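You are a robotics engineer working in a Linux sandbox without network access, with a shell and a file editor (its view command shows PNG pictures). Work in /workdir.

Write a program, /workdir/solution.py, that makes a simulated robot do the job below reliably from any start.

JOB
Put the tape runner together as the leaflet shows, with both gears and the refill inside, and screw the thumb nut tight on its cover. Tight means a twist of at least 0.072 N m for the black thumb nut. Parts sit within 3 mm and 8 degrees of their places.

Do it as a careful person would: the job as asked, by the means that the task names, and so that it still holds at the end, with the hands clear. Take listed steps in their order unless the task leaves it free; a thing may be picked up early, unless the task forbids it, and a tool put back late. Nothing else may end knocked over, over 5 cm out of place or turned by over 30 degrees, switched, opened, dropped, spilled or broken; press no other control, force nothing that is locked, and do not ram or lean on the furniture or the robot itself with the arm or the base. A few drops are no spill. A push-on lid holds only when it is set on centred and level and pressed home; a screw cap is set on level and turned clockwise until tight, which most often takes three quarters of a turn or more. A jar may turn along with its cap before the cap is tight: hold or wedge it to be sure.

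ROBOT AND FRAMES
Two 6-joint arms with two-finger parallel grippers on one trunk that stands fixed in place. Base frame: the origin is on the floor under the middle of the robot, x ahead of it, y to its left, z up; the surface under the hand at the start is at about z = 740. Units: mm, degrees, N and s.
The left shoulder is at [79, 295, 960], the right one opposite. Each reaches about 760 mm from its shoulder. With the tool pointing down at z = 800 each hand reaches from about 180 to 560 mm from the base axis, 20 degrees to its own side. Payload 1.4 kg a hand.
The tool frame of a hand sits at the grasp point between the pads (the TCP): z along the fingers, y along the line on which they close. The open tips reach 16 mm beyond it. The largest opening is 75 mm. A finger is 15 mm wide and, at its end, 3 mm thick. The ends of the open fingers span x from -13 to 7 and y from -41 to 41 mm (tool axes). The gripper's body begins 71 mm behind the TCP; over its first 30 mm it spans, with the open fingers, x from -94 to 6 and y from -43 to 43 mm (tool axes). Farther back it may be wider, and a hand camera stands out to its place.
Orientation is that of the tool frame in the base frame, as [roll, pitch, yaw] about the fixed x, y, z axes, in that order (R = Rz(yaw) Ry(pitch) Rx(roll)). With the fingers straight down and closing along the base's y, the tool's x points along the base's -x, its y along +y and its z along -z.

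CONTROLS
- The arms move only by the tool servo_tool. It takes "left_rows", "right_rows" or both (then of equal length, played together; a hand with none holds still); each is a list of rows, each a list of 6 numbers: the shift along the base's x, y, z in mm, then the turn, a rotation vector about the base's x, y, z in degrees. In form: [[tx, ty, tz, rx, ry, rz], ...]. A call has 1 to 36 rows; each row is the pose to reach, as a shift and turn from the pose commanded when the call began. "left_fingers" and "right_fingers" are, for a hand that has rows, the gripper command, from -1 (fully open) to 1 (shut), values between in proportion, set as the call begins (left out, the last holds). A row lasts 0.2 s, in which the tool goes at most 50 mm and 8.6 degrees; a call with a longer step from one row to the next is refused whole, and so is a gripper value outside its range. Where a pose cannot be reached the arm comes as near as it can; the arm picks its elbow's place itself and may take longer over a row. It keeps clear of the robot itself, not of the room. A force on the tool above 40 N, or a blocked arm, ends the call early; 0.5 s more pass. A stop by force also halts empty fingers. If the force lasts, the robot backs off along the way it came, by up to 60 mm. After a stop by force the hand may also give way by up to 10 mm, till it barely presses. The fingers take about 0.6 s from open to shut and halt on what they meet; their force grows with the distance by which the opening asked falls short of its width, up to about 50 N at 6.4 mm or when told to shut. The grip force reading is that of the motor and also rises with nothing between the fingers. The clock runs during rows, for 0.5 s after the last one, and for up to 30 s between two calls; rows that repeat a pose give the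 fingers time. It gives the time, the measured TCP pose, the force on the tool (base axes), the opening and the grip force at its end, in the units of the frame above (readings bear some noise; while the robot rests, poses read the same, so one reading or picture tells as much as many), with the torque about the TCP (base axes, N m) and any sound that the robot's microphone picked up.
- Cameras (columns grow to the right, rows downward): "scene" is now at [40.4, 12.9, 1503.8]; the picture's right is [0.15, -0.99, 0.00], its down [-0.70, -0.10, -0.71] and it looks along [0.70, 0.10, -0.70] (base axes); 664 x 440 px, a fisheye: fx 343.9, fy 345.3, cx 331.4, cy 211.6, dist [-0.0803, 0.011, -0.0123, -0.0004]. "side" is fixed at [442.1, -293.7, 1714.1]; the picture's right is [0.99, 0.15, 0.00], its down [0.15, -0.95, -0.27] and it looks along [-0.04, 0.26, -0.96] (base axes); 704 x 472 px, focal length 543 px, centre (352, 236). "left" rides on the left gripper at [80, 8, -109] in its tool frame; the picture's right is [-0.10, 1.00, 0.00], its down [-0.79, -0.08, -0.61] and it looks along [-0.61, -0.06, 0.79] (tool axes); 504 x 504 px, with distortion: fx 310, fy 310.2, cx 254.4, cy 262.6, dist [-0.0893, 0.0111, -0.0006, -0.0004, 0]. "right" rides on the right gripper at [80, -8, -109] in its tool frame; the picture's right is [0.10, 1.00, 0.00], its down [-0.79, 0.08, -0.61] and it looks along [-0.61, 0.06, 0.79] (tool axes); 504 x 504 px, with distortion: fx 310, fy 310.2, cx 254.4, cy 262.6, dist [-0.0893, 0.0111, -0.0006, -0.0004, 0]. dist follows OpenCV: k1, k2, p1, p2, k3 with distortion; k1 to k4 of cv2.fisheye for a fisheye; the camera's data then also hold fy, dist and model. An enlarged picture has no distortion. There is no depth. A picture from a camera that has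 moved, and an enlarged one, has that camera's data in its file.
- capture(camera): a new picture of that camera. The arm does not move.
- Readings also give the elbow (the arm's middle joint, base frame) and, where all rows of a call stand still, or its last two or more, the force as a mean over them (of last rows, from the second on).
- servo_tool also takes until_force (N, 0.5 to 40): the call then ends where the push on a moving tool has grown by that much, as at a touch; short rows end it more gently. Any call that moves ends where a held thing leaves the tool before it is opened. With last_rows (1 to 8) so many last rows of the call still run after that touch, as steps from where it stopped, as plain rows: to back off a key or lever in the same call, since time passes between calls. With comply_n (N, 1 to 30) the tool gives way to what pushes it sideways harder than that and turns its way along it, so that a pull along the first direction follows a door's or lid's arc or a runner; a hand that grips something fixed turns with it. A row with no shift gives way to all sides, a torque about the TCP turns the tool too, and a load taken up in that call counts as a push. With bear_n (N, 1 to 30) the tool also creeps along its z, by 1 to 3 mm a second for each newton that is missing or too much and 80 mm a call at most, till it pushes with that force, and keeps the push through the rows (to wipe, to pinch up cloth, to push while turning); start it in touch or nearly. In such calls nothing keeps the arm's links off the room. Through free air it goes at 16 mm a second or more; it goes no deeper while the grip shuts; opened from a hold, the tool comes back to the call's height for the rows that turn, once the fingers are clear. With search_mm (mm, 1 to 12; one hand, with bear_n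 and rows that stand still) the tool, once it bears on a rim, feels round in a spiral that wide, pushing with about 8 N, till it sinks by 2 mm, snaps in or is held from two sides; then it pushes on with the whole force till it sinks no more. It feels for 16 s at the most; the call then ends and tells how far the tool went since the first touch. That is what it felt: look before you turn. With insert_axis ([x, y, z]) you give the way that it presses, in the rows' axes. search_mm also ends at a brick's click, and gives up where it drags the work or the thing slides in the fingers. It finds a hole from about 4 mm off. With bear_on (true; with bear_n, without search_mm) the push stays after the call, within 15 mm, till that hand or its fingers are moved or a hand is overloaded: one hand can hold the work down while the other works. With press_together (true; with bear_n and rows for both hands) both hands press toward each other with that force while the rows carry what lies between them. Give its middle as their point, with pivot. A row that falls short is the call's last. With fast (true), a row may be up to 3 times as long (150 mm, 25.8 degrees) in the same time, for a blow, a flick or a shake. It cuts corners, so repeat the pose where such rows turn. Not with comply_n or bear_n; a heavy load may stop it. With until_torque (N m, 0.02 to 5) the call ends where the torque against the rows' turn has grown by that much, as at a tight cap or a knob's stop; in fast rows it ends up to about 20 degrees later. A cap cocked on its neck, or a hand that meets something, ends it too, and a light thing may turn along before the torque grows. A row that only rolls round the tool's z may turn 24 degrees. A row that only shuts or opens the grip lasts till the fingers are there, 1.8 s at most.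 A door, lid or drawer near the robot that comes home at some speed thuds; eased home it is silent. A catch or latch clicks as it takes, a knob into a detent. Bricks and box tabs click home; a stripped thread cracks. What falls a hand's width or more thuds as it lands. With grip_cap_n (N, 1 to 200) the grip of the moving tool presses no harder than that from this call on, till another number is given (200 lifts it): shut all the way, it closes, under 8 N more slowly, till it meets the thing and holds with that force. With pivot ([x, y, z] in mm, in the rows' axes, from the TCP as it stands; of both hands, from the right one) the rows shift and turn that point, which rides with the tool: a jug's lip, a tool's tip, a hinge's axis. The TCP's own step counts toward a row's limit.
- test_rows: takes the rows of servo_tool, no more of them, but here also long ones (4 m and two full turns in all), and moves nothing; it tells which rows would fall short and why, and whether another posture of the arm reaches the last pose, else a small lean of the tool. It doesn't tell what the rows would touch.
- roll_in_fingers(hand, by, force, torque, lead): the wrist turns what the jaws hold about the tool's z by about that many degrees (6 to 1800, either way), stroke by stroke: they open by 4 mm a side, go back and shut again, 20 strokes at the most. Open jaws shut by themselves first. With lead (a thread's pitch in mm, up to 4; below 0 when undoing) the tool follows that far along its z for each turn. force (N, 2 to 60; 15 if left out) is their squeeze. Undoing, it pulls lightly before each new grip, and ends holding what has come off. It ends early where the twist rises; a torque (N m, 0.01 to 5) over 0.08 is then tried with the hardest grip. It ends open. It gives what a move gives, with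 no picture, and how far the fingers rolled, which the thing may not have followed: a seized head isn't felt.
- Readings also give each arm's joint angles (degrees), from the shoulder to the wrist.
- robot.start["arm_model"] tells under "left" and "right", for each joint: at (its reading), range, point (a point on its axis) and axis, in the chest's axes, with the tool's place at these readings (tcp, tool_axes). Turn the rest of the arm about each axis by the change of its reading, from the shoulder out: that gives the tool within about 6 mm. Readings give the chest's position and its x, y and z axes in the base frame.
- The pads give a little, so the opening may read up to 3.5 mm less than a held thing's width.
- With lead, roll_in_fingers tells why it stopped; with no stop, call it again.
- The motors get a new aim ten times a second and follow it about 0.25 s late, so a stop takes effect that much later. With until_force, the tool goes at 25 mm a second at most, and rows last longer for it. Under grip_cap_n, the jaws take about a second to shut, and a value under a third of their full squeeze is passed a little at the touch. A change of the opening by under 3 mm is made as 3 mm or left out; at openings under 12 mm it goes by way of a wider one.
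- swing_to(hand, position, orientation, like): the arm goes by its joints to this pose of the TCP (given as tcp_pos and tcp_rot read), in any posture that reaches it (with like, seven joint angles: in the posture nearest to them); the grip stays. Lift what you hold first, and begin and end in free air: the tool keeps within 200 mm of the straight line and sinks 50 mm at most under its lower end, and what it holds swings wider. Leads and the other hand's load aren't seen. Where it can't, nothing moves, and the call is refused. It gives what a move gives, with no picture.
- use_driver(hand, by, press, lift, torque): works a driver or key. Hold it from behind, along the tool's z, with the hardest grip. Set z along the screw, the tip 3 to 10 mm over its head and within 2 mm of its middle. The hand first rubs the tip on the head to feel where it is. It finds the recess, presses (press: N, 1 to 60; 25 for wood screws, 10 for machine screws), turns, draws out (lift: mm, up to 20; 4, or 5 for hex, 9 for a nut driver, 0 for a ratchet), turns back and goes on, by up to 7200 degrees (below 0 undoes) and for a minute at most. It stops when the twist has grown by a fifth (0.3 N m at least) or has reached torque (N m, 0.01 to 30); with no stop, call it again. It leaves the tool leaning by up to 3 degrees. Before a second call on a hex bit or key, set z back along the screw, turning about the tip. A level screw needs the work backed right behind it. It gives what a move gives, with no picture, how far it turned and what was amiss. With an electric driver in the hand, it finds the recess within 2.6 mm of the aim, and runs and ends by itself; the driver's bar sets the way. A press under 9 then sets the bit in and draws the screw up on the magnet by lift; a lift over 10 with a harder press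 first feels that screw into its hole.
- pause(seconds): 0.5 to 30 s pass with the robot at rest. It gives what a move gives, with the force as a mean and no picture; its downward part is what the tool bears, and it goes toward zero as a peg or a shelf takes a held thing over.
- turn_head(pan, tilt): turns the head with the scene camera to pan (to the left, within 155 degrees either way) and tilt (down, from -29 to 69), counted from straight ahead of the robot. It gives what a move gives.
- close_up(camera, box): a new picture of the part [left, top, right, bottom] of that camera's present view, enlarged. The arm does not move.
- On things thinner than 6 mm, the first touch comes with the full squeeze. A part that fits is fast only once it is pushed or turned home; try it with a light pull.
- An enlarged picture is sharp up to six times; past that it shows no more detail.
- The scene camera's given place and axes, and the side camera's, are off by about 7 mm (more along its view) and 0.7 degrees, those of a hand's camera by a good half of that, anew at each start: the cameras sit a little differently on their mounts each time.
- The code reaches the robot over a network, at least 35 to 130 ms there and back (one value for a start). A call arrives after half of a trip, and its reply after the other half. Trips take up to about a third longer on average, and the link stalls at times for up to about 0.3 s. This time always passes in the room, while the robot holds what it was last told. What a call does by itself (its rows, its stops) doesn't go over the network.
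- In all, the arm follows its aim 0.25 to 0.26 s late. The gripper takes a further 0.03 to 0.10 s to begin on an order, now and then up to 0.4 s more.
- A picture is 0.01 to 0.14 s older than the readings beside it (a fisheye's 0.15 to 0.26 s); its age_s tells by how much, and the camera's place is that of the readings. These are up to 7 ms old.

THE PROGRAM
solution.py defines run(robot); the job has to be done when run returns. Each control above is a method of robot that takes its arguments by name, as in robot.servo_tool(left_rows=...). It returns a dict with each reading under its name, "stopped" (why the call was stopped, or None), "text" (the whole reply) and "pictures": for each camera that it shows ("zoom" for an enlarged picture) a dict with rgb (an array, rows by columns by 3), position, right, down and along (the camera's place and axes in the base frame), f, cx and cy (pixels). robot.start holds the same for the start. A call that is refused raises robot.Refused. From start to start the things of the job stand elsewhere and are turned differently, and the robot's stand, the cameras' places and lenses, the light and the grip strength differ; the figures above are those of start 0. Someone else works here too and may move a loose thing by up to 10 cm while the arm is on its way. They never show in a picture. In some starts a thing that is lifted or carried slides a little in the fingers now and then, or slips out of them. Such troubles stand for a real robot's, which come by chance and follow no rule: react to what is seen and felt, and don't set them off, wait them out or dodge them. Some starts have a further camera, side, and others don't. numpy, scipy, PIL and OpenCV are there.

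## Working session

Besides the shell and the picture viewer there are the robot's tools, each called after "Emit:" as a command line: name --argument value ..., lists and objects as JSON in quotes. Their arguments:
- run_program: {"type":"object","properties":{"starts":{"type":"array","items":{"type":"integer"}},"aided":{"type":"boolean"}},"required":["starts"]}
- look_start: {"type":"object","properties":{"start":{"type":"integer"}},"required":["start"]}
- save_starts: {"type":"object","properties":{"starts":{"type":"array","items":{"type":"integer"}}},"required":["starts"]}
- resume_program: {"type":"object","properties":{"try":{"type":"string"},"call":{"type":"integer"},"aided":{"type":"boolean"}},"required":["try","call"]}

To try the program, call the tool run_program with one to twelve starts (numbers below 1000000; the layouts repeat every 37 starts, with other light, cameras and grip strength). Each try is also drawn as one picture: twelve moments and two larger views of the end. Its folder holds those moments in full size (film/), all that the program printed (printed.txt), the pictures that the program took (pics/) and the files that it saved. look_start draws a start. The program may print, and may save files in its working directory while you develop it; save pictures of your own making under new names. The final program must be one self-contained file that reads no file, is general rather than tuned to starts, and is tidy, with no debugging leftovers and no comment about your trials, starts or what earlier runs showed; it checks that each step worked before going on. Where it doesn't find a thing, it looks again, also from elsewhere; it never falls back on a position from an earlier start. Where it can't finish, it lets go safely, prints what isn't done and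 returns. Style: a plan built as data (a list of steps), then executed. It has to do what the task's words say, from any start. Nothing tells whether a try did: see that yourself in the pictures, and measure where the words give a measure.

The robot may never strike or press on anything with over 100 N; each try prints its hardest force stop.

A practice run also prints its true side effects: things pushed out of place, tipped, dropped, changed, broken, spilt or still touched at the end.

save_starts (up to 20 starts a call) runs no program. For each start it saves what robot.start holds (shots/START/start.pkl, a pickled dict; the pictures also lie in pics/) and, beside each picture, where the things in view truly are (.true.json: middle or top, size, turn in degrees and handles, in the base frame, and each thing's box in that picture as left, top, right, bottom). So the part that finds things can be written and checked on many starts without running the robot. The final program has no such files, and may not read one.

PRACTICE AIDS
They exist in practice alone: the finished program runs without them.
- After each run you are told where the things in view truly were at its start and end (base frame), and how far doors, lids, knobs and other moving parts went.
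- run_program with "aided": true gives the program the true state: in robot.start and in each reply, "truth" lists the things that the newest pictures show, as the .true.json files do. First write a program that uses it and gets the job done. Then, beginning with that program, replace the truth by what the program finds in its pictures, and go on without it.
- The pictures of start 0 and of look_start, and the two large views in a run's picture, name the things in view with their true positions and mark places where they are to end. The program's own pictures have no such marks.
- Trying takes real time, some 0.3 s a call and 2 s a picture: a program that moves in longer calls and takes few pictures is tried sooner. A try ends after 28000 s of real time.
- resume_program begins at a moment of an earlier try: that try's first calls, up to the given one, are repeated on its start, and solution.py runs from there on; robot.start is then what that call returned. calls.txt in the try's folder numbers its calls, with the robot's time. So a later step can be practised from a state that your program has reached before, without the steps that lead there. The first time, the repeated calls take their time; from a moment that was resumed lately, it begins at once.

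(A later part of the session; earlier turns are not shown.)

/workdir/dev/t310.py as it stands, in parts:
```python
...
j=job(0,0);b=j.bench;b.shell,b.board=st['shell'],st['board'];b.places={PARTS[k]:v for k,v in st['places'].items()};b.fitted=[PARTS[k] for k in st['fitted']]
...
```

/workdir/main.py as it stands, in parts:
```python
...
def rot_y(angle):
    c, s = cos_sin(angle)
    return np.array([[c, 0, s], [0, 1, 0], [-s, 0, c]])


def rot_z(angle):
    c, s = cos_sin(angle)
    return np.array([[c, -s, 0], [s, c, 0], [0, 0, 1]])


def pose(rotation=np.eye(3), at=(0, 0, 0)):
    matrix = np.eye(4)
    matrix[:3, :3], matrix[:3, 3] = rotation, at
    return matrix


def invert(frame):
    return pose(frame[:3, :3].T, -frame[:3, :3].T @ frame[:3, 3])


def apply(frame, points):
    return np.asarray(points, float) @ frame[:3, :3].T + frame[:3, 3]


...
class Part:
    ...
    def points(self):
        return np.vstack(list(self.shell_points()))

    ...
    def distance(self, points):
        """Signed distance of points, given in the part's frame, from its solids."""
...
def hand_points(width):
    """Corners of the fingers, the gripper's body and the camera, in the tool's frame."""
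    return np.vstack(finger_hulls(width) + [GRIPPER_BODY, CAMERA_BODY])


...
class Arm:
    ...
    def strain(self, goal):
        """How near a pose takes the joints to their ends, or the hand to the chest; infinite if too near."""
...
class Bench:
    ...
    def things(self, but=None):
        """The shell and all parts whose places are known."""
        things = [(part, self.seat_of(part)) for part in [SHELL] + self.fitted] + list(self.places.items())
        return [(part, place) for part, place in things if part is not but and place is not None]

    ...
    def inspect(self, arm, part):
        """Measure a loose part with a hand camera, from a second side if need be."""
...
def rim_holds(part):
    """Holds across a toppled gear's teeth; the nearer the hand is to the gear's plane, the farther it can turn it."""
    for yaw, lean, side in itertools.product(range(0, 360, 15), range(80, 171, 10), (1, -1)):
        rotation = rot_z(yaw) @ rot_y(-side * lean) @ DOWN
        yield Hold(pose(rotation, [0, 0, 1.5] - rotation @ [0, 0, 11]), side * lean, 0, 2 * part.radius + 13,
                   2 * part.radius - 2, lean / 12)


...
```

```bash
cd /workdir; cat src/p6_bench.py; cat dev/t310.py
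```

```text
# ---------------------------------------------------------------------------- the bench

CARRY = 36        # height over the board at which parts are carried, clear of the stud
MAP_CELLS = np.stack(np.meshgrid(np.arange(150, 820), np.arange(-520, 540), BOARD_TOP + 6, indexing="ij"), -1)[:, :, 0]
HEAD_ANGLES = ((0, 58), (20, 48), (-20, 48), (0, 67))
STEEP = 45        # a gear that is tilted by more than this has toppled


def or_toppled(fit, part, picture, near):
    """A part's fit; but if that is a poor one, and a gear fits better on its edge or upside down, then that."""
    if fit[1] > .7 or not part.underside:
        return fit
    middle = pose(at=(0, 0, 1.5))
    tilts = [(180, 0)] + [tilt for angle in (55, 115, 145) for tilt in arc(0, angle, 8)[:, :2]]
    guesses = [moved(pose(at=(*near[:2, 3], BOARD_TOP + 14)), turn=(*tilt, 0)) @ invert(middle) for tilt in tilts]
    rough = search(part, picture, guesses, 20, trust(30, 25))[0]
    guesses = [moved(rough, picture.camera[:3, 2] * depth) for depth in (-8, -4, 0, 4, 8)]
    return better(fit, search(part, picture, guesses, 4, trust(10, 10)))


class Bench:
    """Where the shell and the parts are, and how they are found."""

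    def __init__(self, link, arms):
        self.link, self.arms = link, arms
        self.board = self.shell = None  # the shell as it first lay in its cradle, and as it was last seen
        self.places = dict.fromkeys((RED_GEAR, BLUE_GEAR, REFILL, COVER, NUT))
        self.fitted = []
        self.nut_height = np.inf        # over the cover

    def use(self, arm):
        for other in self.arms:
            if other is not arm:
                other.park()
        return arm

    def seat_of(self, part):
        return self.shell @ pose(at=part.seat)

    def is_over_cradle(self):
        gap = difference(self.shell, self.board)
        return np.hypot(*gap[:2]) < 8 and abs(gap[5]) < 16

    def is_cradled(self):
        return self.is_over_cradle() and abs(difference(self.shell, self.board)[5]) < 7 and tilt_of(self.shell) < 2 \
            and apply(self.shell, NOSE.seat)[2] < BOARD_TOP + COVER_TOP + 2.5

    def things(self, but=None):
        """The shell and all parts whose places are known."""
        things = [(part, self.seat_of(part)) for part in [SHELL] + self.fitted] + list(self.places.items())
        return [(part, place) for part, place in things if part is not but and place is not None]

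    def beyond_board(self, points):
        """How far points lie outside the board, along and across it."""
        return np.abs(apply(invert(self.board), points)[..., :2] - BOARD_MIDDLE) - BOARD_HALF

    def room_round(self, part, place):
        """How far a part at this place is from the nearest other thing, seen from above."""
        points = apply(place, part.points())
        return min(other.distance(apply(invert(at), points) * [1, 1, 0] + [0, 0, 1]).min()
                   for other, at in self.things(part))

    def crowding(self, frame, width, ignoring):
        """Cost of how near the hand comes to things at this pose; infinite if it meets one."""
        points = apply(frame, hand_points(width))
        if (points[:, 2] < BOARD_TOP + 1 - BOARD_THICKNESS * (self.beyond_board(points).max(1) > 2)).any():
            return np.inf
        low = points[points[:, 2] < BOARD_TOP + CARRY]
        for part, place in self.things(ignoring):
            near = low[np.linalg.norm(low - place[:3, 3], axis=1) < 110]
            if len(near) and part.distance(apply(invert(place), near)).min() < 2 * (part in self.places):
                return np.inf
        local = apply(invert(self.board), points)
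        return max(0, (local[:, 1] - .45 * (local[:, 2] + BOARD_THICKNESS)).max() - LEAFLET_FOOT + 15) / 6

    def where_to_seek(self, part):
        """The cells of the map in which a part may lie."""
        x, y = MAP_CELLS[..., 0], MAP_CELLS[..., 1]
        if part is SHELL:
            return (x > 185) & (x < 680) & (abs(y) < 330)
        local = apply(invert(self.board), MAP_CELLS)
        cells = (x > 185) & (self.beyond_board(MAP_CELLS).max(-1) < 170) & (local[..., 1] < LEAFLET_FOOT + 20)
        if part is NUT and COVER not in self.fitted:
            cells &= SHELL.distance(local * [1, 1, 0] + [0, 0, 1]) > 3
        return cells

    def identify(self, part, top_view, in_view, close_up):
        """Of the patches in a top view that could be the part, the one whose close-up fits it best."""
        fits = []
        for cell in blobs(top_view, part, in_view & self.where_to_seek(part), 3):
            guess = pose(at=(*MAP_CELLS[cell][:2], BOARD_TOP))
            reach = part.span() - part.radius + 20
            picture = close_up(apply(guess, [[-reach, 0, 0], [reach, 0, 0], [0, -reach, 0], [0, reach, 0]]))
            tilt = .3 if part is SHELL else 8
            fit = search(part, picture, [guess], .8 * part.radius, trust((50, 50, .3), (tilt, tilt, 50)),
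                         (0,) if part.round else range(0, 360, 8))
            fits.append(fit if fit[1] > .4 else or_toppled(fit, part, picture, guess))
            if fits[-1][1] > .72:
                break
        place, quality = best_of(fits)
        return place if quality > .25 else None

    def look_with_head(self, head):
        """Take the arms out of the head camera's view; returns a function that gives close-ups of points."""
        for arm in self.arms:
            arm.park()
        self.link.call("turn_head", pan=head[0], tilt=head[1])
        lens = self.link.call("capture", camera="scene")["pictures"]["scene"]

        def close_up(points):
            data = self.link.close_up("scene", box_round(lens, camera_pose(lens), points))
            return Picture(data, camera_pose(data))

        return close_up

    def survey(self, head):
        """Find the shell and the loose parts with the head camera."""
        close_up = self.look_with_head(head)
        halves = [close_up(half[::60, ::48].reshape(-1, 3)).map(half) for half in np.array_split(MAP_CELLS, 2, axis=1)]
        top_view, in_view = (np.hstack(pair) for pair in zip(*halves))
        if self.board is None:
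            place = self.identify(SHELL, top_view, in_view, close_up)
            if place is None:
                return
            self.board = self.shell = levelled(place, BOARD_TOP)
        for part in self.places:
            self.places[part] = self.identify(part, top_view, in_view, close_up)

    def scan(self, part):
        """Seek a part with the hand cameras, from above each stretch of the board."""
        for along, across in itertools.product((0, -170, 170), (-60, 60)):
            target = apply(self.board, (*(BOARD_MIDDLE + [along, across]), 0))
            arm = self.use(max(self.arms, key=lambda arm: arm.side * target[1]))
            if arm.go_to_see(target, clearance=130):
                self.places[part] = self.identify(part, *arm.picture(target[None], 400).map(MAP_CELLS), arm.picture)
                if self.places[part] is not None:
                    return

    def seek(self, part):
        """Find a part whose place is not known, looking from ever other places."""
        for head in HEAD_ANGLES:
            if self.shell is None or part is not SHELL and self.places[part] is None:
                self.survey(head)
        if self.shell is not None and part is not SHELL and self.places[part] is None:
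            self.scan(part)
        if self.shell is None or part is not SHELL and self.places[part] is None:
            raise Trouble(f"the {part.name} is not in sight")

    def resting_poses(self, part, place):
        """Ways in which a part seen about here may lie: flat, on the shell, or tipped over the board's edge."""
        level = levelled(place, BOARD_TOP)
        points = apply(level, part.points())
        beyond = self.beyond_board(points)
        guesses = [level] if beyond.max(1).min() < 12 else []
        if beyond.max(1).min() > -12:
            guesses.append(raised(level, -BOARD_THICKNESS))
        middle = pose(at=part.middle())
        if SHELL.distance(apply(invert(self.shell), points)).min() < 5:
            tilts = [(0, 0, 0)] + [(*tilt, 0) for tilt in arc(0, 24 if part.round else 10, 6)[:, :2]]
            guesses += [moved(level @ middle, (0, 0, height), tilt) @ invert(middle)
                        for height in (7, 15, 23) for tilt in tilts]
        outward = np.sign(apply(invert(self.board), level[:3, 3])[:2] - BOARD_MIDDLE)
        for axis in (0, 1):
            if beyond[:, axis].min() < 12 and beyond[:, axis].max() > -12:
                hinge = np.cross([0, 0, 1], self.board[:3, axis] * outward[axis])
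                guesses += [moved(level @ middle, (0, 0, -2), hinge * tilt) @ invert(middle)
                            for tilt in ((22, 42) if part.round else (10, 20))]
        return guesses

    def note(self, part, place):
        self.places[part] = place if tilt_of(place) > 2.5 else levelled(place)
        return self.places[part]

    def inspect(self, arm, part):
        """Measure a loose part with a hand camera, from a second side if need be."""
        rough = self.places[part]
        for spin in (0, 45, -45):
            if self.use(arm).go_to_see(apply(rough, part.middle()), spin=spin):
                picture = arm.picture(apply(rough, part.points()), 18)
                fit = search(part, picture, [rough] + self.resting_poses(part, rough), 20,
                             trust((30, 30, 5), (6, 6, 20)), (0,) if part.round else (-10, -5, 0, 5, 10))
                place, quality = or_toppled(fit, part, picture, rough)
                if quality > .5:
                    return self.note(part, place)
                if quality < .2:
                    break
        self.places[part] = None
        raise Trouble(f"the {part.name} is not where it was seen")

    def sight_shell(self, arm, doubt=3, also=()):
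        """Measure where the shell has got to, past the parts on it or by its cover; the nut may have taken it along."""
        mark = COVER if COVER in self.fitted else SHELL
        prior = levelled(self.shell, BOARD_TOP) @ pose(at=mark.seat)
        picture = arm.picture(apply(prior, mark.points()), 6)
        covering = [(part, self.seat_of(part)) for part in self.fitted + list(also) if mark is SHELL or part is NUT]
        if arm.load:
            covering.append((arm.load[0], arm.tool() @ arm.load[1]))
        for part, place in covering:
            picture.hide([apply(place, points) for points in part.shell_points()], 2)
        stiffness = trust((doubt, doubt, .5), (.3, .3, doubt / 2))
        place, quality = fit_near(mark, picture, prior, stiffness)
        if quality < .7:
            place, quality = better((place, quality), search(mark, picture, [prior], 6, stiffness, (-3, 0, 3)))
        if quality < .75 and NUT in also:
            guesses = [self.seat_of(COVER), self.board @ pose(at=COVER.seat)] + [raised(prior, z) for z in (0, 5, 14)]
            astray = search(COVER, arm.picture(prior[None, :3, 3], 90), guesses, 14, trust((8, 8, 4), (5, 5, 20)),
                            range(0, 360, 8))
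            place, quality = better((place, quality), astray)
        if quality > .45:
            self.shell = place @ invert(pose(at=mark.seat))
        return quality > .45

    def has_shell_moved(self):
        """Seek the shell, or what covers it, all round its cradle with the head camera, and note a new place."""
        mark = next((part for part in (COVER, REFILL) if part in self.fitted), SHELL)
        cradled = self.board @ pose(at=mark.seat)
        surround = apply(cradled, np.c_[arc(0, 170, 8)[:, :2], np.zeros(8)])
        stiffness = trust((50, 50, .3), (.3, .3, 50))
        for head in HEAD_ANGLES:
            close_up = self.look_with_head(head)
            rough = search(mark, close_up(surround), [cradled], 110, stiffness, range(0, 360, 8))[0]
            rough = levelled(rough, cradled[2, 3])
            picture = close_up(apply(rough, mark.points() * 1.3))
            place, quality = search(mark, picture, [rough], 12, stiffness, (-6, 0, 6))
            if quality > .45:
                gap = difference(levelled(place, BOARD_TOP), self.shell)
                if np.hypot(*gap[:2]) < 6 and abs(gap[5]) < 5:
                    return False
                self.shell = levelled(place, BOARD_TOP)
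                return True
        raise Trouble("the shell is not in sight")

    def sight_nut(self, arm):
        """How high over the cover the nut stands on the stud; infinite if it is not seen there."""
        has_cover = self.sight_shell(arm, 2, [NUT])
        foot = self.shell @ pose(at=(0, 0, COVER_TOP))
        picture = arm.picture(apply(self.seat_of(NUT), NUT.points()), 12)
        axes = [foot] + [levelled(foot)] * int(tilt_of(foot) > 1.5)
        guesses = [axis @ pose(at=(0, 0, height)) for axis in axes for height in (0, 2.5, 5, 7.5, 10, 13)]
        place, quality = best_of(refine(NUT_ON_COVER, picture, guess, guess, trust((1, 1, 3), (.5, .5, 5)))
                                 for guess in guesses)
        self.nut_height = place[2, 3] - foot[2, 3] if has_cover and quality > .22 else np.inf
        return self.nut_height

    def stayed_behind(self, arm, before):
        """Whether the runner has stayed where it was, rather than come along with the hand from this pose."""
        still = self.seat_of(COVER)
        picture = arm.picture(apply(still, COVER.points()), 15)
        picture.hide([apply(arm.tool() @ arm.load[1], NUT.points())], 2)
        stays, follows = (fit_near(COVER, picture, prior, trust((1.5, 1.5, .5), (1, 1, 2)))[1]
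                          for prior in (still, arm.tool() @ invert(before) @ still))
        return stays > max(.5, follows + .1)

    def sight_load(self, arm):
        """Measure how the held part sits in the fingers, which keep it square to their line."""
        part, hold = arm.load
        expected, line = arm.tool() @ hold, arm.tool()[:3, 1]
        axes = np.column_stack([np.cross(line, expected[:3, 2]), line, expected[:3, 2]])
        picture = arm.picture(apply(expected, part.points()), 8)
        fit = fit_near(part, picture, expected, trust((2, .8, 1.2), (.5, 2.5, 5), axes))
        if fit[1] < .65:
            pinch = pose(at=apply(arm.tool(), [1, 0, 12]))
            guesses = [moved(pinch, turn=line * swing) @ invert(pinch) @ expected for swing in (0, 10, -10, 22, -22)]
            slid = search(part, picture, guesses, 8, trust((5, 1.5, 4), (.8, 8, 20), axes),
                          (0,) if part.round else range(-35, 36, 5))
            fit = better(fit, slid)
        if fit[1] < .3:
            raise Trouble(f"the {part.name} cannot be made out in the fingers")
        arm.load = part, invert(arm.tool()) @ fit[0]

    def is_seated(self, arm, part, spin):
        """Look whether the part is in its seat; if it is not, note where it lies."""
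        self.use(arm).open()
        if not arm.go_to_see(apply(self.seat_of(part), part.middle()), spin=spin, lean=20 * (part is NUT),
                             clearance=CARRY + 6):
            raise Trouble(f"the {arm.name} arm gets no view of the shell")
        released, self.places[part] = self.places.get(part), None
        if part is NUT:
            return self.sight_nut(arm) < ON_STUD
        self.sight_shell(arm, also=[part])
        seat = self.seat_of(part)
        picture = arm.picture(apply(seat, part.points()), 12)
        picture.hide([apply(self.shell, [(*point[:2], z) for point in arc(0, 3, 8)
                                         for z in (part.seat[2] + part.height, SHELL.height)])], .5)
        guesses = [seat, raised(seat, 4)] + [released] * (released is not None)
        home, astray = fit_near(part, picture, seat, trust((2, 2, 1), (1, 1, 3))), \
            search(part, picture, guesses, 5, trust((2, 2, 3), 4))
        place, quality = home if home[1] > astray[1] - .05 else astray
        if quality < .35:
            return False
        self.note(part, place)
        gap = difference(place, seat)
        return np.hypot(*gap[:2]) < 4.5 and abs(gap[2]) < 2 and tilt_of(invert(seat) @ place) < 3 \
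            and (part.round or abs(gap[5]) < 7)


import sys,pickle,glob;sys.path.insert(0,'/workdir/dev');sys.path.insert(0,'/workdir')
import numpy as np,main as M,collections
from t_plan import job
np.set_printoptions(precision=1,suppress=True)
PARTS={p.name:p for p in (M.SHELL,M.RED_GEAR,M.BLUE_GEAR,M.REFILL,M.COVER,M.NUT)}
st=pickle.load(open(sorted(glob.glob('runs/087_start310/state_*.pkl'),key=lambda f:int(f.split('_')[-1][:-4]))[-1],'rb'))
j=job(0,0);b=j.bench;b.shell,b.board=st['shell'],st['board'];b.places={PARTS[k]:v for k,v in st['places'].items()};b.fitted=[PARTS[k] for k in st['fitted']]
for a,d in zip(j.arms,st['arms']): a.zero,a.mount,a.base=d['zero'],d['mount'],d['base']
D=pickle.load(open('runs/087_start310/fits.pkl','rb'));P=[f for f in D['fits'] if f['n']==241][0]['r'][0];part=M.BLUE_GEAR;b.places[part]=P
print(P[:3,3],P[:3,2],b.shell[:3,3])
c=collections.Counter()
for h in M.rim_holds(part):
    for a in j.arms:
        F=P@h.tool;k=(np.isfinite(a.strain(F)),np.isfinite(b.crowding(F,h.opening,part)));c[k]+=1
        if all(k): print(a.name,h.lean,round(j.planner.pick_cost(a,part,P,h),1),end='; ')
print(c);print([(a.name,h.lean) for a,h,d in j.planner.plans(part)])
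```

```bash
cd /workdir; cat src/p7_planning.py
```

```text
# ----------------------------------------------------------------------------- planning

DEAD_END = 40  # cost of a spot from which no one hold takes the part to the shell
LEANS = (-40, -28, -14, 0, 10, 20, 30, 40, 48)


@dataclass
class Hold:
    """A way to hold a part, with the tool's pose in the part's frame."""
    tool: np.ndarray
    lean: float
    skew: float
    opening: float
    width: float
    cost: float
    in_bore: int = 0  # for a pinch, the side of the finger that is in the bore


def holds(part):
    """Holds across the part.  Leaning the hand about the fingers' line adds reach."""
    for yaw, skew, lean in itertools.product(range(0, 360, 15 if part.round else 180), part.grip_skews, LEANS):
        rotation = rot_z(yaw + skew) @ rot_y(-lean) @ DOWN
        tip = np.array([1 + max(lean, 0) / 12, 0, 16])
        lowest = min(rotation[2] @ ([x, 0, 16] - tip) for x in (-4.5, 7))
        yield Hold(pose(rotation, [0, 0, part.grip_floor - lowest] - rotation @ tip), lean, skew,
                   min(OPEN, part.grip_width + 14 + abs(skew) / 3), part.grip_width,
                   (lean / (30 if lean > -20 else 20)) ** 2 + (skew / 16) ** 2)


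def pinches(part):
    """Holds with a corner of one finger in the bore and the other finger behind the part; they reach farthest."""
    opening = part.radius + 4
    for skew, lean, side in itertools.product(range(-90, 91, 15), range(31, 67, 7), (1, -1) if part.bore else ()):
        rotation = rot_z(skew - 90 * side) @ rot_y(-lean) @ DOWN
        back, up = min(4.5, .8 * part.bore) * np.array(cos_sin(lean))
        on_axis = [7 - back, side * (opening / 2 + 1.5), 16 - up]
        yield Hold(pose(rotation, [0, 0, part.height] - rotation @ on_axis), lean, 0, opening, part.radius - part.bore,
                   3 + (skew / 50) ** 2 + ((lean - 42) / 14) ** 2, side)


def rim_holds(part):
    """Holds across a toppled gear's teeth; the nearer the hand is to the gear's plane, the farther it can turn it."""
    for yaw, lean, side in itertools.product(range(0, 360, 15), range(80, 171, 10), (1, -1)):
        rotation = rot_z(yaw) @ rot_y(-side * lean) @ DOWN
        yield Hold(pose(rotation, [0, 0, 1.5] - rotation @ [0, 0, 11]), side * lean, 0, 2 * part.radius + 13,
                   2 * part.radius - 2, lean / 12)


def way_out(place):
    """The direction from which the fingers come to a part."""
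    return place[:3, 2] if tilt_of(place) < STEEP else np.array([0, 0, 1])


def footings(part, place, frame, opening):
    """Planes, with their cost, on which a held part can be let go: flat if that can be done, else as it hangs.

    A gear that is held by its teeth is set on its edge, as far right side up as may be, to fall over from there.
    """
    own, hand = apply(place, part.points()), apply(frame, hand_points(opening))
    if part.underside and tilt_of(invert(place) @ frame @ pose(DOWN)) > 62:
        for tip, side in itertools.product((30, 40, 48, 55, 62, 80, 95, 110), (1, -1)):
            foot = moved(place, turn=frame[:3, 1] * side * tip)
            edge, lowest = (apply(invert(foot), points)[:, 2].min() for points in (own, hand))
            fall = max(2, edge - lowest + 6)
            if fall < 18:
                yield tip / 12 + 10 * (tip > 62) + fall / 4, foot @ pose(at=(0, 0, edge - fall))
    else:
        yield 0, place
        yield 1, levelled(place, np.vstack([own, hand])[:, 2].min() - 2)


class Planner:
    """Chooses arm and hold, and a place on the board to change the hold where one will not do."""

    def __init__(self, bench):
        self.bench = bench
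        self.blocked = []  # tool poses that the hand has failed to get to

    def reach_cost(self, arm, part, frame, opening):
        cost = arm.strain(frame)
        if np.isfinite(cost):
            high = raised(frame, max(0, BOARD_TOP + CARRY + 26 - frame[2, 3]))
            cost += arm.strain(high) / 2 + self.bench.crowding(frame, opening, part)
        return cost

    def pick_cost(self, arm, part, place, hold):
        frame = place @ hold.tool
        failures = sum(np.linalg.norm(frame[:3, 3] - other[:3, 3]) < 12
                       and np.linalg.norm(difference(frame, other)[3:]) < 25 for other in self.blocked)
        return hold.cost + 3 * failures + self.reach_cost(arm, part, frame, hold.opening)

    def picks(self, part, place):
        """All ways to take the part from this place, the cheapest first: (cost, arm, hold)."""
        ways = rim_holds(part) if part.underside and tilt_of(place) > STEEP else [*holds(part), *pinches(part)]
        picks = [(self.pick_cost(arm, part, place, hold), arm, hold) for hold in ways for arm in self.bench.arms]
        return sorted(picks, key=lambda pick: pick[0])

    def seating(self, arm, part, tool):
        """For a part held like this: the cost of seating it, its pose on the shell, and the room to turn it."""
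        seats, costs = [pose(rot_z(-yaw), part.seat) for yaw in range(0, 360 if part.round else 1, 10)], []
        for seat in seats:
            frame = self.bench.shell @ seat @ tool
            turned = abs((bearing(-frame[:, 0]) - arm.azimuth(frame[:3, 3]) + 180) % 360 - 180)
            costs.append(self.reach_cost(arm, part, frame, part.grip_width + 8) + turned / 200)
        cost, first, span = min(
            (max((2 * costs)[first:first + span // 10 + 1]) + (part.spans[0] - span) / 40, first, span)
            for first in range(len(seats)) for span in part.spans)
        return cost + (tilt_of(tool @ pose(DOWN)) / 17) ** 2, seats[first], span

    def seating_holds(self, part):
        """The holds, with their arm and cost, in which the part can go onto the shell."""
        options, known = [], {}
        for arm, hold in itertools.product(self.bench.arms, holds(part)):
            if abs(hold.skew) <= 10 and -20 < hold.lean <= 40:
                key = (arm, hold.lean) if part.round else id(hold)
                if not part.round or key not in known:
                    known[key] = self.seating(arm, part, hold.tool)[0] + abs(hold.skew) / 8
                if np.isfinite(known[key]):
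                    options.append((known[key], arm, hold))
        return options

    def best_seating(self, part):
        """For a part on the shell: the best arm and hold, the part's pose to begin with, and the room to turn."""
        options = self.seating_holds(part)
        if not options:
            raise Trouble(f"no hand gets at the {part.name}")
        _, arm, hold = min(options, key=lambda option: option[0])
        return arm, hold, *self.seating(arm, part, hold.tool)[1:]

    def spots(self, part, seating_holds):
        """Free places on the board, with the cost of taking the part from there to the shell."""
        bench, found = self.bench, []
        cheapest = sorted(seating_holds, key=lambda option: option[0])[:48]
        for x, y, yaw in itertools.product(range(-200, 201, 50), range(-90, 91, 45),
                                           (0,) if part.round else range(0, 360, 30)):
            place = bench.board @ pose(rot_z(yaw), (*(BOARD_MIDDLE + [x, y]), 0))
            if bench.beyond_board(apply(place, part.points())).max() < -8 and bench.room_round(part, place) > 24:
                cost = DEAD_END
                for seating_cost, arm, hold in cheapest:
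                    if seating_cost < cost:
                        cost = min(cost, seating_cost + self.pick_cost(arm, part, place, hold))
                found.append((cost, place))
        return sorted(found, key=lambda spot: spot[0])

    def staging(self, arm, part, place, frame, opening, spots):
        """Cost and tool pose of the best way to lay down a part at this place in a hand at this frame."""
        best = np.inf, None
        for extra, foot in footings(part, place, frame, opening):
            for (cost, spot), yaw in itertools.product(spots, range(0, 360 if part.round else 1, 30)):
                if cost + extra < best[0]:
                    goal = spot @ pose(rot_z(yaw)) @ invert(foot) @ frame
                    total = cost + extra + self.reach_cost(arm, part, goal, opening)
                    best = min(best, (total, goal), key=lambda option: option[0])
        return best

    def plans(self, part):
        """Ways to take the part, the best first: (arm, hold, whether it goes straight onto the shell)."""
        place, seating_holds = self.bench.places[part], self.seating_holds(part)
        plans = [(cost + self.pick_cost(arm, part, place, hold), arm, hold, True) for cost, arm, hold in seating_holds]
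        if min((plan[0] for plan in plans), default=np.inf) > 5:
            spots = self.spots(part, seating_holds)
            for cost, arm, hold in self.picks(part, place)[:12]:
                cost += 3 + self.staging(arm, part, place, place @ hold.tool, hold.opening, spots)[0]
                plans.append((cost, arm, hold, False))
        return [plan[1:] for plan in sorted(plans, key=lambda plan: plan[0]) if np.isfinite(plan[0])]
```

```bash
cd /workdir; cat src/p8_job.py src/p9_run.py
```

```text
# ----------------------------------------------------------------------------- screwing

TIGHT = .15  # N m beyond the wrist's own friction: twice what the nut needs, and less than the grip passes on
PRESS = 18   # how far the command lies below the gripped nut, to keep the runner down between the cradle's pegs


def grip_nut(arm, grip):
    if np.linalg.norm(arm.settle(grip, 1.2, 1.5, 8)[:3]) > 4.5 or not 16 < arm.shut(NUT.grip_force) < 25:
        raise Trouble("the fingers missed the thumb nut")


class Screwing:
    """Turns a hand about the stud, in strokes that begin at one pose."""

    def __init__(self, bench, arm, aim, span):
        self.bench, self.arm, self.aim = bench, arm, aim
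        self.span, self.turned, self.lead = span - 10, 0, 0

    def press(self, lead):
        self.arm.servo([self.arm.reach(raised(self.arm.tool(), self.lead - lead))] * REST)
        self.lead = lead

    def turn(self, angle, rest=0, leeway=12):
        """Turn clockwise, drawing the hand half way back to where it should be."""
        arm, stud = self.arm, pose(at=self.bench.shell[:3, 3])
        if self.lead:
            self.aim = raised(self.aim, arm.tool()[2, 3] - self.aim[2, 3])
        frames = [stud @ pose(rot_z(-part)) @ invert(stud) @ self.aim
                  for part in np.linspace(0, angle, int(abs(angle) / 7.2) + 2)]
        path = [arm.reach(frame) for frame in frames]
        stopped = arm.servo(path[1:] + path[-1:] * rest, (arm.joints() + path[0]) / 2)["stopped"]
        self.aim, self.turned = frames[-1], self.turned + angle
        if stopped or np.linalg.norm(difference(self.aim, arm.tool())[:3]) > leeway:
            raise Trouble(f"the hand was hindered in turning the nut: {stopped or 'it left its path'}")

    def twist(self, readings=1):
        """The torque against a clockwise turn, as a mean."""
        values = [self.arm.reading("moment")[2]]
        while len(values) < readings:
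            self.arm.link.call("pause", seconds=.5)
            values.append(self.arm.reading("moment")[2])
        return np.mean(values)

    def stroke(self):
        """Go through one stroke, yielding the twist after each step of it."""
        steps = int(np.ceil(self.span / 30))
        for _ in range(steps):
            if self.turned + self.span / steps > self.span + 1:
                break
            self.turn(self.span / steps)
            yield self.twist()

    def rewind(self):
        """Let go of the nut and turn back, a little above it."""
        path = [self.arm.reach(raised(self.arm.tool(), rise)) for rise in [self.lead / 2] * 3 + [self.lead + 5] * 2]
        self.arm.servo(path, fingers=NUT.grip_width + 30)
        self.aim, self.lead = raised(self.aim, 5), 0
        self.turn(-self.turned, REST, 20)

    def resists(self, grip, friction, lasting):
        """Grip the nut at this pose and turn it through a stroke; true once the twist rises, if need be to last."""
        grip_nut(self.arm, grip)
        along_pads = np.cross(grip[:3, 1], [0, 0, 1])
        self.aim = moved(grip, along_pads * (along_pads @ difference(self.arm.tool(), grip)[:3]))
        self.press(PRESS)
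        for twist in self.stroke():
            if self.arm.reading("width") < 16:
                raise Trouble("the fingers slid off the thumb nut")
            if twist - friction > .7 * TIGHT:
                self.turn(7)
                if not lasting or self.twist(4) - friction > TIGHT:
                    return True
        return False


# ------------------------------------------------------------------------------ the job

class Job:
    def __init__(self, robot):
        self.link = Link(robot)
        self.arms = [Arm(self.link, name) for name in ("left", "right")]
        self.bench = Bench(self.link, self.arms)
        self.planner = Planner(self.bench)
        self.offered = {}  # for each part that has been lowered onto the shell, the arm that did it
        self.spins = itertools.cycle((0, 40, -40))       # from which side a part on the shell is looked at anew
        self.pinch_aims = itertools.cycle((-1, -4, 1.5))  # how far beyond the bore's middle a finger is set down
        self.remedies = itertools.cycle((self.sweep_nose, self.sweep_nose, self.cradle))  # for a runner that lies askew

    def prepare(self, shell):
        self.bench.board = self.bench.shell = None
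        self.bench.seek(shell)
        for arm in self.arms:
            calibrate(self.bench.use(arm), self.bench.shell)

    def locate(self, part):
        bench = self.bench
        bench.seek(part)
        plans = self.planner.plans(part)
        nearest = max(self.arms, key=lambda arm: arm.side * bench.places[part][1, 3])
        bench.inspect(plans[0][0] if plans else nearest, part)

    def approach(self, part):
        """Bring a hand over the part and look at it again; returns the plan that this was done for."""
        bench, place = self.bench, self.bench.places[part]
        for arm, hold, direct in self.planner.plans(part)[:10]:
            above = moved(place @ hold.tool, way_out(place) * (part.height - part.grip_floor + 20))
            high = raised(above, max(0, BOARD_TOP + CARRY + 16 - above[2, 3]))
            if arm.solve(above) is not None and arm.solve(high) is not None \
                    and bench.use(arm).can_take(high, above, place @ hold.tool):
                break
        else:
            raise Trouble(f"no hand gets at the {part.name} where it lies")
        arm.travel(high)
        arm.open(hold.opening)
        arm.slide(above)
        picture = arm.picture(apply(place, part.points()), 8)
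        place, quality = search(part, picture, [place], 8, trust((5, 5, 1.5), (1.5, 1.5, 5)))
        if quality < .4:
            bench.places[part] = None
            raise Trouble(f"the {part.name} has been moved")
        bench.note(part, place)
        return arm, hold, direct

    def pick(self, part, arm, hold):
        place = self.bench.places[part]
        goal = place @ hold.tool
        over = moved(goal, way_out(place) * (part.height - part.grip_floor + 4))
        arm.slide(over)
        arm.settle(over, 1.2, 3, 3)
        if hold.in_bore:
            self.lower(arm, moved(goal, np.cross(goal[:3, 1], place[:3, 2]) * next(self.pinch_aims)), 3)
        else:
            arm.slide(raised(goal, 1), 5)
            if np.linalg.norm(arm.settle(goal, 1, 1)[:3]) > 3.5:
                self.planner.blocked.append(goal)
                raise Trouble(f"the fingers did not get round the {part.name}")
        if not -5 < arm.shut(part.grip_force) - hold.width < 3 + abs(hold.skew) / 3:
            raise Trouble(f"the fingers missed the {part.name}")
        in_hand = invert(arm.tool()) @ place
        in_hand[1, 3] = hold.in_bore * (part.radius + part.bore) / 2
        arm.load, self.bench.places[part] = (part, in_hand), None
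        arm.rise(CARRY)
        self.bench.sight_load(arm)

    def let_go(self, arm):
        """Release the held part and get the fingers out; if their tips are inside the shell's lip, lift it first."""
        part, opening = arm.load[0], arm.reading("width") + 10
        self.bench.places[part] = arm.tool() @ arm.load[1]
        for _ in range(3):
            if arm.open(opening) or part is not REFILL:
                break
            arm.shut(part.grip_force)
            arm.settle(raised(arm.tool(), 4), 2, .8)
        arm.slide(raised(arm.tool(), part.height + 6))
        arm.rise(CARRY)

    def lay_down(self, arm):
        part, place = arm.load[0], arm.tool() @ arm.load[1]
        spots = self.planner.spots(part, self.planner.seating_holds(part))
        goal = self.planner.staging(arm, part, place, arm.tool(), arm.reading("width") + 10, spots)[1]
        if goal is None:
            raise Trouble(f"there is no room to lay the {part.name} down")
        arm.travel(raised(goal, CARRY + 3))
        arm.slide(raised(goal, 3))
        arm.settle(goal, 3, 1, 4)
        self.let_go(arm)

    def fetch(self, part):
        """Get the part into a hand, in a hold in which it can go onto the shell."""
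        for _ in range(4):
            for arm in self.arms:
                if arm.load:
                    self.lay_down(arm)
            self.locate(part)
            arm, hold, direct = self.approach(part)
            self.pick(part, arm, hold)
            if direct and np.isfinite(self.planner.seating(arm, part, invert(arm.load[1]))[0]):
                return arm
        raise Trouble(f"no hold on the {part.name} suits the shell")

    def line_up(self, arm):
        """Bring the held part just over its seat; returns the tool's goal and the room to turn there."""
        bench, part = self.bench, arm.load[0]
        cost, seat, span = self.planner.seating(arm, part, invert(arm.load[1]))
        if np.isinf(cost):
            raise Trouble(f"the hold on the {part.name} does not suit the shell")
        over = raised(bench.shell @ seat @ invert(arm.load[1]), CARRY + 3 - part.seat[2])
        aside = min((moved(over, over[:3, 1] * [side, side, 0]) for side in (75, -75)),
                    key=lambda frame: arm.strain(frame) + bench.crowding(frame, OPEN, part))
        arm.travel(aside if np.isfinite(arm.strain(aside)) else over)
        if not bench.sight_shell(arm) and bench.has_shell_moved():
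            raise Trouble("the shell has been moved")
        arm.travel(over)
        arm.slide(raised(bench.shell @ seat @ invert(arm.load[1]), part.guide + 7))
        bench.sight_load(arm)
        bench.sight_shell(arm, 1)
        return bench.shell @ seat @ invert(arm.load[1]), span

    def lower(self, arm, goal, guide):
        """Lower the held part to the goal, feeling round wherever it catches; true if it got there."""
        arm.settle(raised(goal, guide + 4), .6, 2.5, 8, sink=5)
        lead, felt, offset = 0, 0, np.zeros(6)
        for _ in range(70):
            gap, before = difference(goal, arm.tool()), arm.tool()[2, 3]
            step, is_free = np.zeros(6), -gap[2] > guide + 1.5
            if lead < 9 + 8 * is_free:
                step = .5 * gap * (1 if -gap[2] > guide - 2 else .3)
                step[2] = -min(3, 11 + 8 * is_free - lead)
            elif -gap[2] < 1.5 or -gap[2] < 3 and felt >= 10:
                break
            elif felt == 30:
                return False
            else:
                felt += 1
                swing = min(1, .5 + felt / 16) * np.r_[4 * np.array(cos_sin(felt * 160)), 0, 0, 0, 2 * np.sin(felt * 2)]
                step, offset = swing - offset + gap * [.25, .25, 0, .25, .25, .25], swing
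            arm.nudge(step, 1 if step[2] else 3)
            sunk = before - arm.tool()[2, 3]
            lead = max(0, lead - sunk - step[2])
            if is_free and sunk > 1:
                lead = min(lead, 3)
        arm.nudge(np.r_[0, 0, .6 * lead, 0, 0, 0] - offset)
        return -gap[2] < 3

    def thread_takes(self, arm, goal, span):
        """Give the held nut a first turn and see whether it is on the thread; in doubt, whether it lifts the runner."""
        bench, screwing = self.bench, Screwing(self.bench, arm, goal, min(span, 130))
        screwing.press(PRESS - 4)
        list(screwing.stroke())
        screwing.press(3)
        if bench.sight_nut(arm) < ON_THREAD:
            return True
        low = arm.tool()
        arm.slide(raised(low, 22), 5)
        if bench.stayed_behind(arm, low):
            return False
        self.lower(arm, low, 5)
        return True

    def insert(self, part):
        bench = self.bench
        arm, is_laden = self.offered.get(part), any(arm.load for arm in self.arms)
        if not arm or is_laden or not bench.is_seated(arm, part, next(self.spins)):
            if part is NUT and bench.is_over_cradle() and not bench.is_cradled() and not is_laden:
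                self.sweep_nose()
            arm = self.offered[part] = self.fetch(part)
            for _ in range(3):
                goal, span = self.line_up(arm)
                is_down = self.lower(arm, goal, part.guide)
                if self.thread_takes(arm, goal, span) if part is NUT else is_down:
                    break
                arm.rise(CARRY)
            else:
                raise Trouble(f"the {part.name} would not go on")
            self.let_go(arm)
            if not bench.is_seated(arm, part, 0):
                raise Trouble(f"the {part.name} is not in its place")
        bench.fitted.append(part)
        del bench.places[part]

    def nut_hold(self):
        """Where on the shell the nut is taken: low, so that the fingers have all of its height."""
        return pose(at=(0, 0, COVER_TOP + max(self.bench.nut_height - 2, 0)))

    def cradle(self):
        """Carry the runner by its nut back between the pegs, or as far round as the hand gets."""
        bench, options = self.bench, []
        askew = bearing((invert(bench.board) @ bench.shell)[:, 0])
        for arm, hold, rest in itertools.product(self.arms, holds(NUT), (0, .5, .75)):
            grip = bench.shell @ self.nut_hold() @ hold.tool
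            goal = bench.board @ pose(rot_z(rest * askew)) @ self.nut_hold() @ hold.tool
            cost = sum(arm.strain(raised(frame, rise)) for frame in (grip, goal) for rise in (0, 20))
            options.append((cost + (hold.lean / 17) ** 2 + 40 * rest, arm, grip, goal))
        _, arm, grip, goal = min(options, key=lambda option: option[0])
        bench.use(arm).rise(CARRY + 4)
        arm.travel(raised(grip, 18))
        arm.open(NUT.grip_width + 30)
        grip_nut(arm, grip)
        arm.slide(raised(grip, 15))
        arm.slide(raised(goal, 12))
        self.lower(arm, goal, 5)
        arm.open(NUT.grip_width + 30)
        arm.rise(CARRY + 4)
        bench.shell = goal @ invert(grip) @ bench.shell
        bench.is_seated(arm, NUT, 0)

    def sweep_nose(self):
        """Lead the cover's nose to and fro between loose fingers, so that it drops off a peg or the shell's lip."""
        bench = self.bench
        lying = bench.shell = levelled(bench.shell, BOARD_TOP)
        arm, hold, seat, _ = self.planner.best_seating(NOSE)
        astride = lying @ seat @ hold.tool
        bench.use(arm).rise(CARRY + 4)
        arm.travel(raised(astride, CARRY))
        arm.open(NOSE.grip_width + 14)
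        arm.slide(raised(astride, 18))
        arm.settle(raised(astride, 18), 1.5, 3, 3)
        arm.slide(astride, 5)
        arm.open(NOSE.grip_width + 4)
        side = np.sign(difference(bench.board, lying)[5])
        for turn in (side * 7, -side * 7, 0):
            goal = pose(bench.board[:3, :3] @ rot_z(turn), lying[:3, 3]) @ seat @ hold.tool
            arm.slide(pose(astride[:3, :3], goal[:3, 3]), 1.5)
        arm.open(NOSE.grip_width + 14)
        arm.rise(CARRY + 4)
        bench.is_seated(arm, NUT, 0)

    def run_down(self):
        """Turn the nut stroke by stroke; true once it is tight, false if it or the runner is out of place.

        Finger tips that rub on the cover feel like a tight nut too, so it has to resist once more,
        early in a stroke and in a higher grip.
        """
        bench = self.bench
        arm, hold, seat, span = self.planner.best_seating(NUT)
        screwing = Screwing(bench, arm, raised(bench.shell @ seat @ hold.tool, 16), span)
        bench.use(arm).travel(screwing.aim)
        friction = np.median(list(screwing.stroke()))
        felt_tight = is_tight = False
        for _ in range(5000 // span):
            screwing.rewind()
            height = bench.sight_nut(arm)
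            if is_tight and height < 1.8:
                return True
            if height > ON_STUD or not bench.is_cradled():
                return False
            grip = bench.shell @ self.nut_hold() @ pose(seat[:3, :3]) @ hold.tool
            resists = screwing.resists(raised(grip, 2 * felt_tight), friction, lasting=not felt_tight)
            felt_tight, is_tight = resists, felt_tight and resists and screwing.turned < 100
        raise Trouble("the thumb nut does not get tight on the cover")

    def tighten(self, nut):
        bench = self.bench
        for _ in range(10):
            if bench.nut_height > ON_STUD and nut in bench.fitted:
                bench.fitted.remove(nut)
            if nut not in bench.fitted:
                self.insert(nut)
            if not bench.is_over_cradle():
                self.cradle()
            elif not bench.is_cradled():
                next(self.remedies)()
            elif self.run_down():
                return
        raise Trouble("the runner does not stay in its cradle, or the nut on its stud")

    def clear(self, _):
        for arm in self.arms:
            if arm.load:
                self.lay_down(arm)
            arm.park()

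    def recover(self):
        """After trouble: let go of a nut that may be on the thread, and get the hands up."""
        for arm in self.arms:
            if arm.load and arm.load[0] is NUT:
                gap = difference(arm.tool() @ arm.load[1], self.bench.seat_of(NUT))
                if np.hypot(*gap[:2]) < 6 and gap[2] < 7:
                    arm.load = None
            if not arm.parked:
                if not arm.load:
                    arm.open(arm.reading("width") + 10)
                arm.rise(CARRY + 4)
                if not arm.load:
                    arm.open()


PLAN = [
    ("find the shell and calibrate the arms", Job.prepare, SHELL),
    ("put the red gear on the tall stud", Job.insert, RED_GEAR),
    ("put the blue gear on the short post", Job.insert, BLUE_GEAR),
    ("put the refill over both hubs", Job.insert, REFILL),
    ("put the cover on", Job.insert, COVER),
    ("start the thumb nut on the stud", Job.insert, NUT),
    ("screw the thumb nut tight", Job.tighten, NUT),
]
STAND_DOWN = ("let go and take the hands clear", Job.clear, None)
ATTEMPTS = 10


def carry_out(job, title, action, part):
    """Try a step until its own checks pass; false if they never do."""
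    for _ in range(ATTEMPTS):
        try:
            action(job, part)
            return True
        except Trouble as trouble:
            print(f"Trying to {title}: {trouble}.")
        try:
            job.recover()
        except Trouble as trouble:
            print(f"Getting the hands up: {trouble}.")
    return False


def run(robot):
    job = Job(robot)
    undone = list(itertools.dropwhile(lambda step: carry_out(job, *step), PLAN))
    if not carry_out(job, *STAND_DOWN):
        undone.append(STAND_DOWN)
    if undone:
        print("Not done: " + "; ".join(title for title, _, _ in undone) + ".")
    else:
        print("The tape runner is together and its thumb nut is tight.")
```

```bash
cd /workdir; cat >> dev/t310.py <<'E'

why=collections.Counter()
for depth in (11,13,14):
  n=0
  for yaw in range(0,360,15):
    for lean in range(80,171,10):
      for side in (1,-1):
        R=M.rot_z(yaw)@M.rot_y(-side*lean)@M.DOWN
        F=P@M.pose(R,[0,0,1.5]-R@[0,0,depth])
        for a in j.arms:
            if np.isfinite(a.strain(F)):
                pts=M.apply(F,M.hand_points(2*part.radius+13))
                r='ok'
                if (pts[:,2]<M.BOARD_TOP+1).any(): r='board'
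                else:
                    low=pts[pts[:,2]<M.BOARD_TOP+M.CARRY]
                    for q,pl in b.things(part):
                        near=low[np.linalg.norm(low-pl[:3,3],axis=1)<110]
                        if len(near) and q.distance(M.apply(M.invert(pl),near)).min()<2*(q in b.places): r=q.name
                why[depth,r]+=1
print(why, M.BOARD_TOP, part.radius, part.height, M.apply(P,part.points())[:,2].min(),M.apply(P,part.points())[:,2].max())
E
python3 dev/t310.py; grep -n "def hand_points" -A14 main.py; grep -n "GEAR = " -B1 -A6 main.py
```

```text
[479.7  78.  759.3] [ 0.8 -0.2 -0.5] [521.9 111.5 748.9]
Counter({(np.False_, np.False_): 714, (np.True_, np.False_): 246})
[]
Counter({(11, 'board'): 244, (13, 'board'): 236, (14, 'board'): 234, (14, 'thumb nut'): 11, (13, 'thumb nut'): 10, (11, 'thumb nut'): 2, (14, 'ok'): 1}) 749 12.64 14 747.0069319995608 770.1724679693839
530:def hand_points(width):
531-    """Corners of the fingers, the gripper's body and the camera, in the tool's frame."""
532-    return np.vstack(finger_hulls(width) + [GRIPPER_BODY, CAMERA_BODY])
533-
534-
535-class Link:
536-    """The robot's controls, with the newest readings."""
537-
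538-    def __init__(self, robot):
539-        self.robot, self.readings = robot, robot.start
540-
541-    def call(self, control, **arguments):
542-        try:
543-            reply = getattr(self.robot, control)(**arguments)
544-        except self.robot.Refused as refusal:
219-    [(0, 2.55, 21.7, 24.6, "light"), (0, 3, 8.7, 17.2, "any"), (31, 2.2, 7.7, 12.7, "any")], round=False)
220:RED_GEAR = gear("red gear", "red", 19.66, 7.03, 3.52, seat=(0, 0, 2.2), guide=25)
221:BLUE_GEAR = gear("blue gear", "blue", 12.64, 6.03, 2.73, seat=(31, 0, 2.2), guide=13)
222-REFILL = Part(
223-    "refill", "yellow",
224-    [rim(arc(0, 18.46, 70), 10, "any", "yellow"), rim(arc(0, 18.46, 40, 85, 300), 1.5, "yellow", None),
225-     rim(arc(0, 9.8, 44), 10, "white", "white"), rim(arc(0, 7.58, 36), 10, "dim", "dim"),
226-     rim(arc(31.1, 10.9, 44), 10, "any", "yellow"), rim(arc(31.1, 8.79, 40), 10, "white", "white"),
227-     rim(arc(31.1, 6.58, 32), 10, "dim", "dim"), rim(arc(86.33, 3.63, 24), 9.84, "black", "black"),
```

```bash
cd /workdir; cat >> dev/t310.py <<'E'
rows=[]
for h in M.rim_holds(part):
    for a in j.arms:
        F=P@h.tool
        if np.isfinite(a.strain(F)):
            pts=M.apply(F,M.hand_points(h.opening));rows.append((round(pts[:,2].min(),1),a.name,h.lean,F[:3,2].round(2),F[:3,1].round(2),pts[:,2].argmin()))
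for r in sorted(rows,key=lambda r:-r[0])[:14]: print(r)
print({k.name:(None if v is None else v[:3,3]) for k,v in b.places.items()})
E
python3 dev/t310.py | tail -15; grep -n "def finger_hulls" -A10 main.py; ls runs/087_start310 | head -30
```

```text
(np.float64(751.4), 'left', 130, array([ 0.2,  0. , -1. ]), array([0.2, 1. , 0.1]), np.int64(19))
(np.float64(750.5), 'left', 140, array([ 0.3, -0. , -0.9]), array([0.2, 1. , 0.1]), np.int64(19))
(np.float64(749.7), 'left', 120, array([-0. , -0.2, -1. ]), array([ 0.1,  1. , -0.2]), np.int64(1))
(np.float64(749.7), 'left', 150, array([ 0.5, -0.1, -0.9]), array([0.2, 1. , 0.1]), np.int64(19))
(np.float64(749.7), 'right', 150, array([ 0.5, -0.1, -0.9]), array([0.2, 1. , 0.1]), np.int64(19))
(np.float64(749.2), 'left', 160, array([ 0.6, -0.1, -0.8]), array([0.2, 1. , 0.1]), np.int64(19))
(np.float64(749.2), 'right', 160, array([ 0.6, -0.1, -0.8]), array([0.2, 1. , 0.1]), np.int64(19))
(np.float64(748.8), 'left', 130, array([ 0.1, -0.2, -1. ]), array([ 0.1,  1. , -0.2]), np.int64(3))
(np.float64(748.8), 'left', 170, array([ 0.7, -0.1, -0.7]), array([0.2, 1. , 0.1]), np.int64(56))
(np.float64(748.8), 'right', 170, array([ 0.7, -0.1, -0.7]), array([0.2, 1. , 0.1]), np.int64(56))
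(np.float64(747.8), 'left', 140, array([ 0.3, -0.2, -0.9]), array([ 0.1,  1. , -0.2]), np.int64(3))
(np.float64(747.2), 'right', -130, array([ 0.2,  0.2, -0.9]), array([-0.3, -0.9, -0.3]), np.int64(1))
(np.float64(747.1), 'left', 150, array([ 0.5, -0.2, -0.9]), array([ 0.1,  1. , -0.2]), np.int64(3))
(np.float64(746.9), 'left', 130, array([ 0.2,  0.2, -0.9]), array([0.3, 0.9, 0.3]), np.int64(19))
{'blue gear': array([479.7,  78. , 759.3]), 'refill': array([571.9, 343.8, 749. ]), 'cover': array([552.7, -48.4, 749. ]), 'thumb nut': array([467.9,  64.6, 749. ])}
522:def finger_hulls(width):
523-    """Convex pieces of both fingers, in the tool's frame."""
524-    sections = ((16, -4.5, 7, 3), (-2, -19.5, 7, 5.5), (-40, -50, 7, 24))  # z, x from, x to, thickness
525-    return [np.array([[x, side * (width / 2 + y), z] for z, back, front, thickness in pair
526-                      for x in (back, front) for y in (0, thickness)])
527-            for side in (1, -1) for pair in (sections[:2], sections[1:])]
528-
529-
530-def hand_points(width):
531-    """Corners of the fingers, the gripper's body and the camera, in the tool's frame."""
532-    return np.vstack(finger_hulls(width) + [GRIPPER_BODY, CAMERA_BODY])
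calls.txt
dbg.txt
film
film.png
fits.pkl
pics
printed.txt
solution.py
state_202.pkl
state_84.pkl
```

```bash
cd /workdir/src; grep -n "def bearing" -A3 p1_geometry.py; python3 - <<'E'
from ed import sub
import inspect; print(inspect.signature(sub))
E
cat ed.py; cat build.sh; cat ../dev/t_top.py
```

```text
80:def bearing(vector):
81-    return np.degrees(np.arctan2(vector[1], vector[0]))
82-
83-
(f, a, b)
def sub(f,a,b):
    f='/workdir/src/'+f;s=open(f).read();assert s.count(a)==1,(f,a,s.count(a));open(f,'w').write(s.replace(a,b))
#!/bin/sh
cd /workdir/src; cat p[0-9]_*.py > /workdir/main.py
import sys,json,time;sys.path.insert(0,'/workdir');sys.path.insert(0,'/workdir/dev')
import numpy as np,cv2,main as M
from show import draw,sheet
np.set_printoptions(precision=1,suppress=True)
ims=[]
for n in (139,146,150,154):
    b=f'runs/082_start428/pics/{n:03d}_zoom';d=json.load(open(b+'.json'));rgb=cv2.imread(b+'.png')[...,::-1].copy()
    d['rgb']=rgb;pic=M.Picture(d,M.camera_pose(d));pic.rgb=rgb
    r=M.standing_out(M.logarithm(pic.plain),'red');ys,xs=np.nonzero(r>60)
    ray=pic.camera[:3,:3]@np.r_[(np.array([xs.mean(),ys.mean()])-pic.centre)/pic.f,1]
    at=pic.camera[:3,3]+ray*(763-pic.camera[2,3])/ray[2]
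    near=M.pose(at=(at[0]+3,at[1]+4,749));t=time.time()
    fit=M.search(M.RED_GEAR,pic,[near],20,M.trust((30,30,5),(6,6,20)))
    P,q=M.or_toppled(fit,M.RED_GEAR,pic,near)
    print(n,f'{fit[1]:.2f} -> {q:.2f}',P[:3,3],'tilt',round(M.tilt_of(P)),'az',round(M.bearing(P[:,2])),f'{time.time()-t:.1f}s')
    ims.append(draw(M.RED_GEAR,pic,P,f'{n} {q:.2f}'))
sheet(ims)
```

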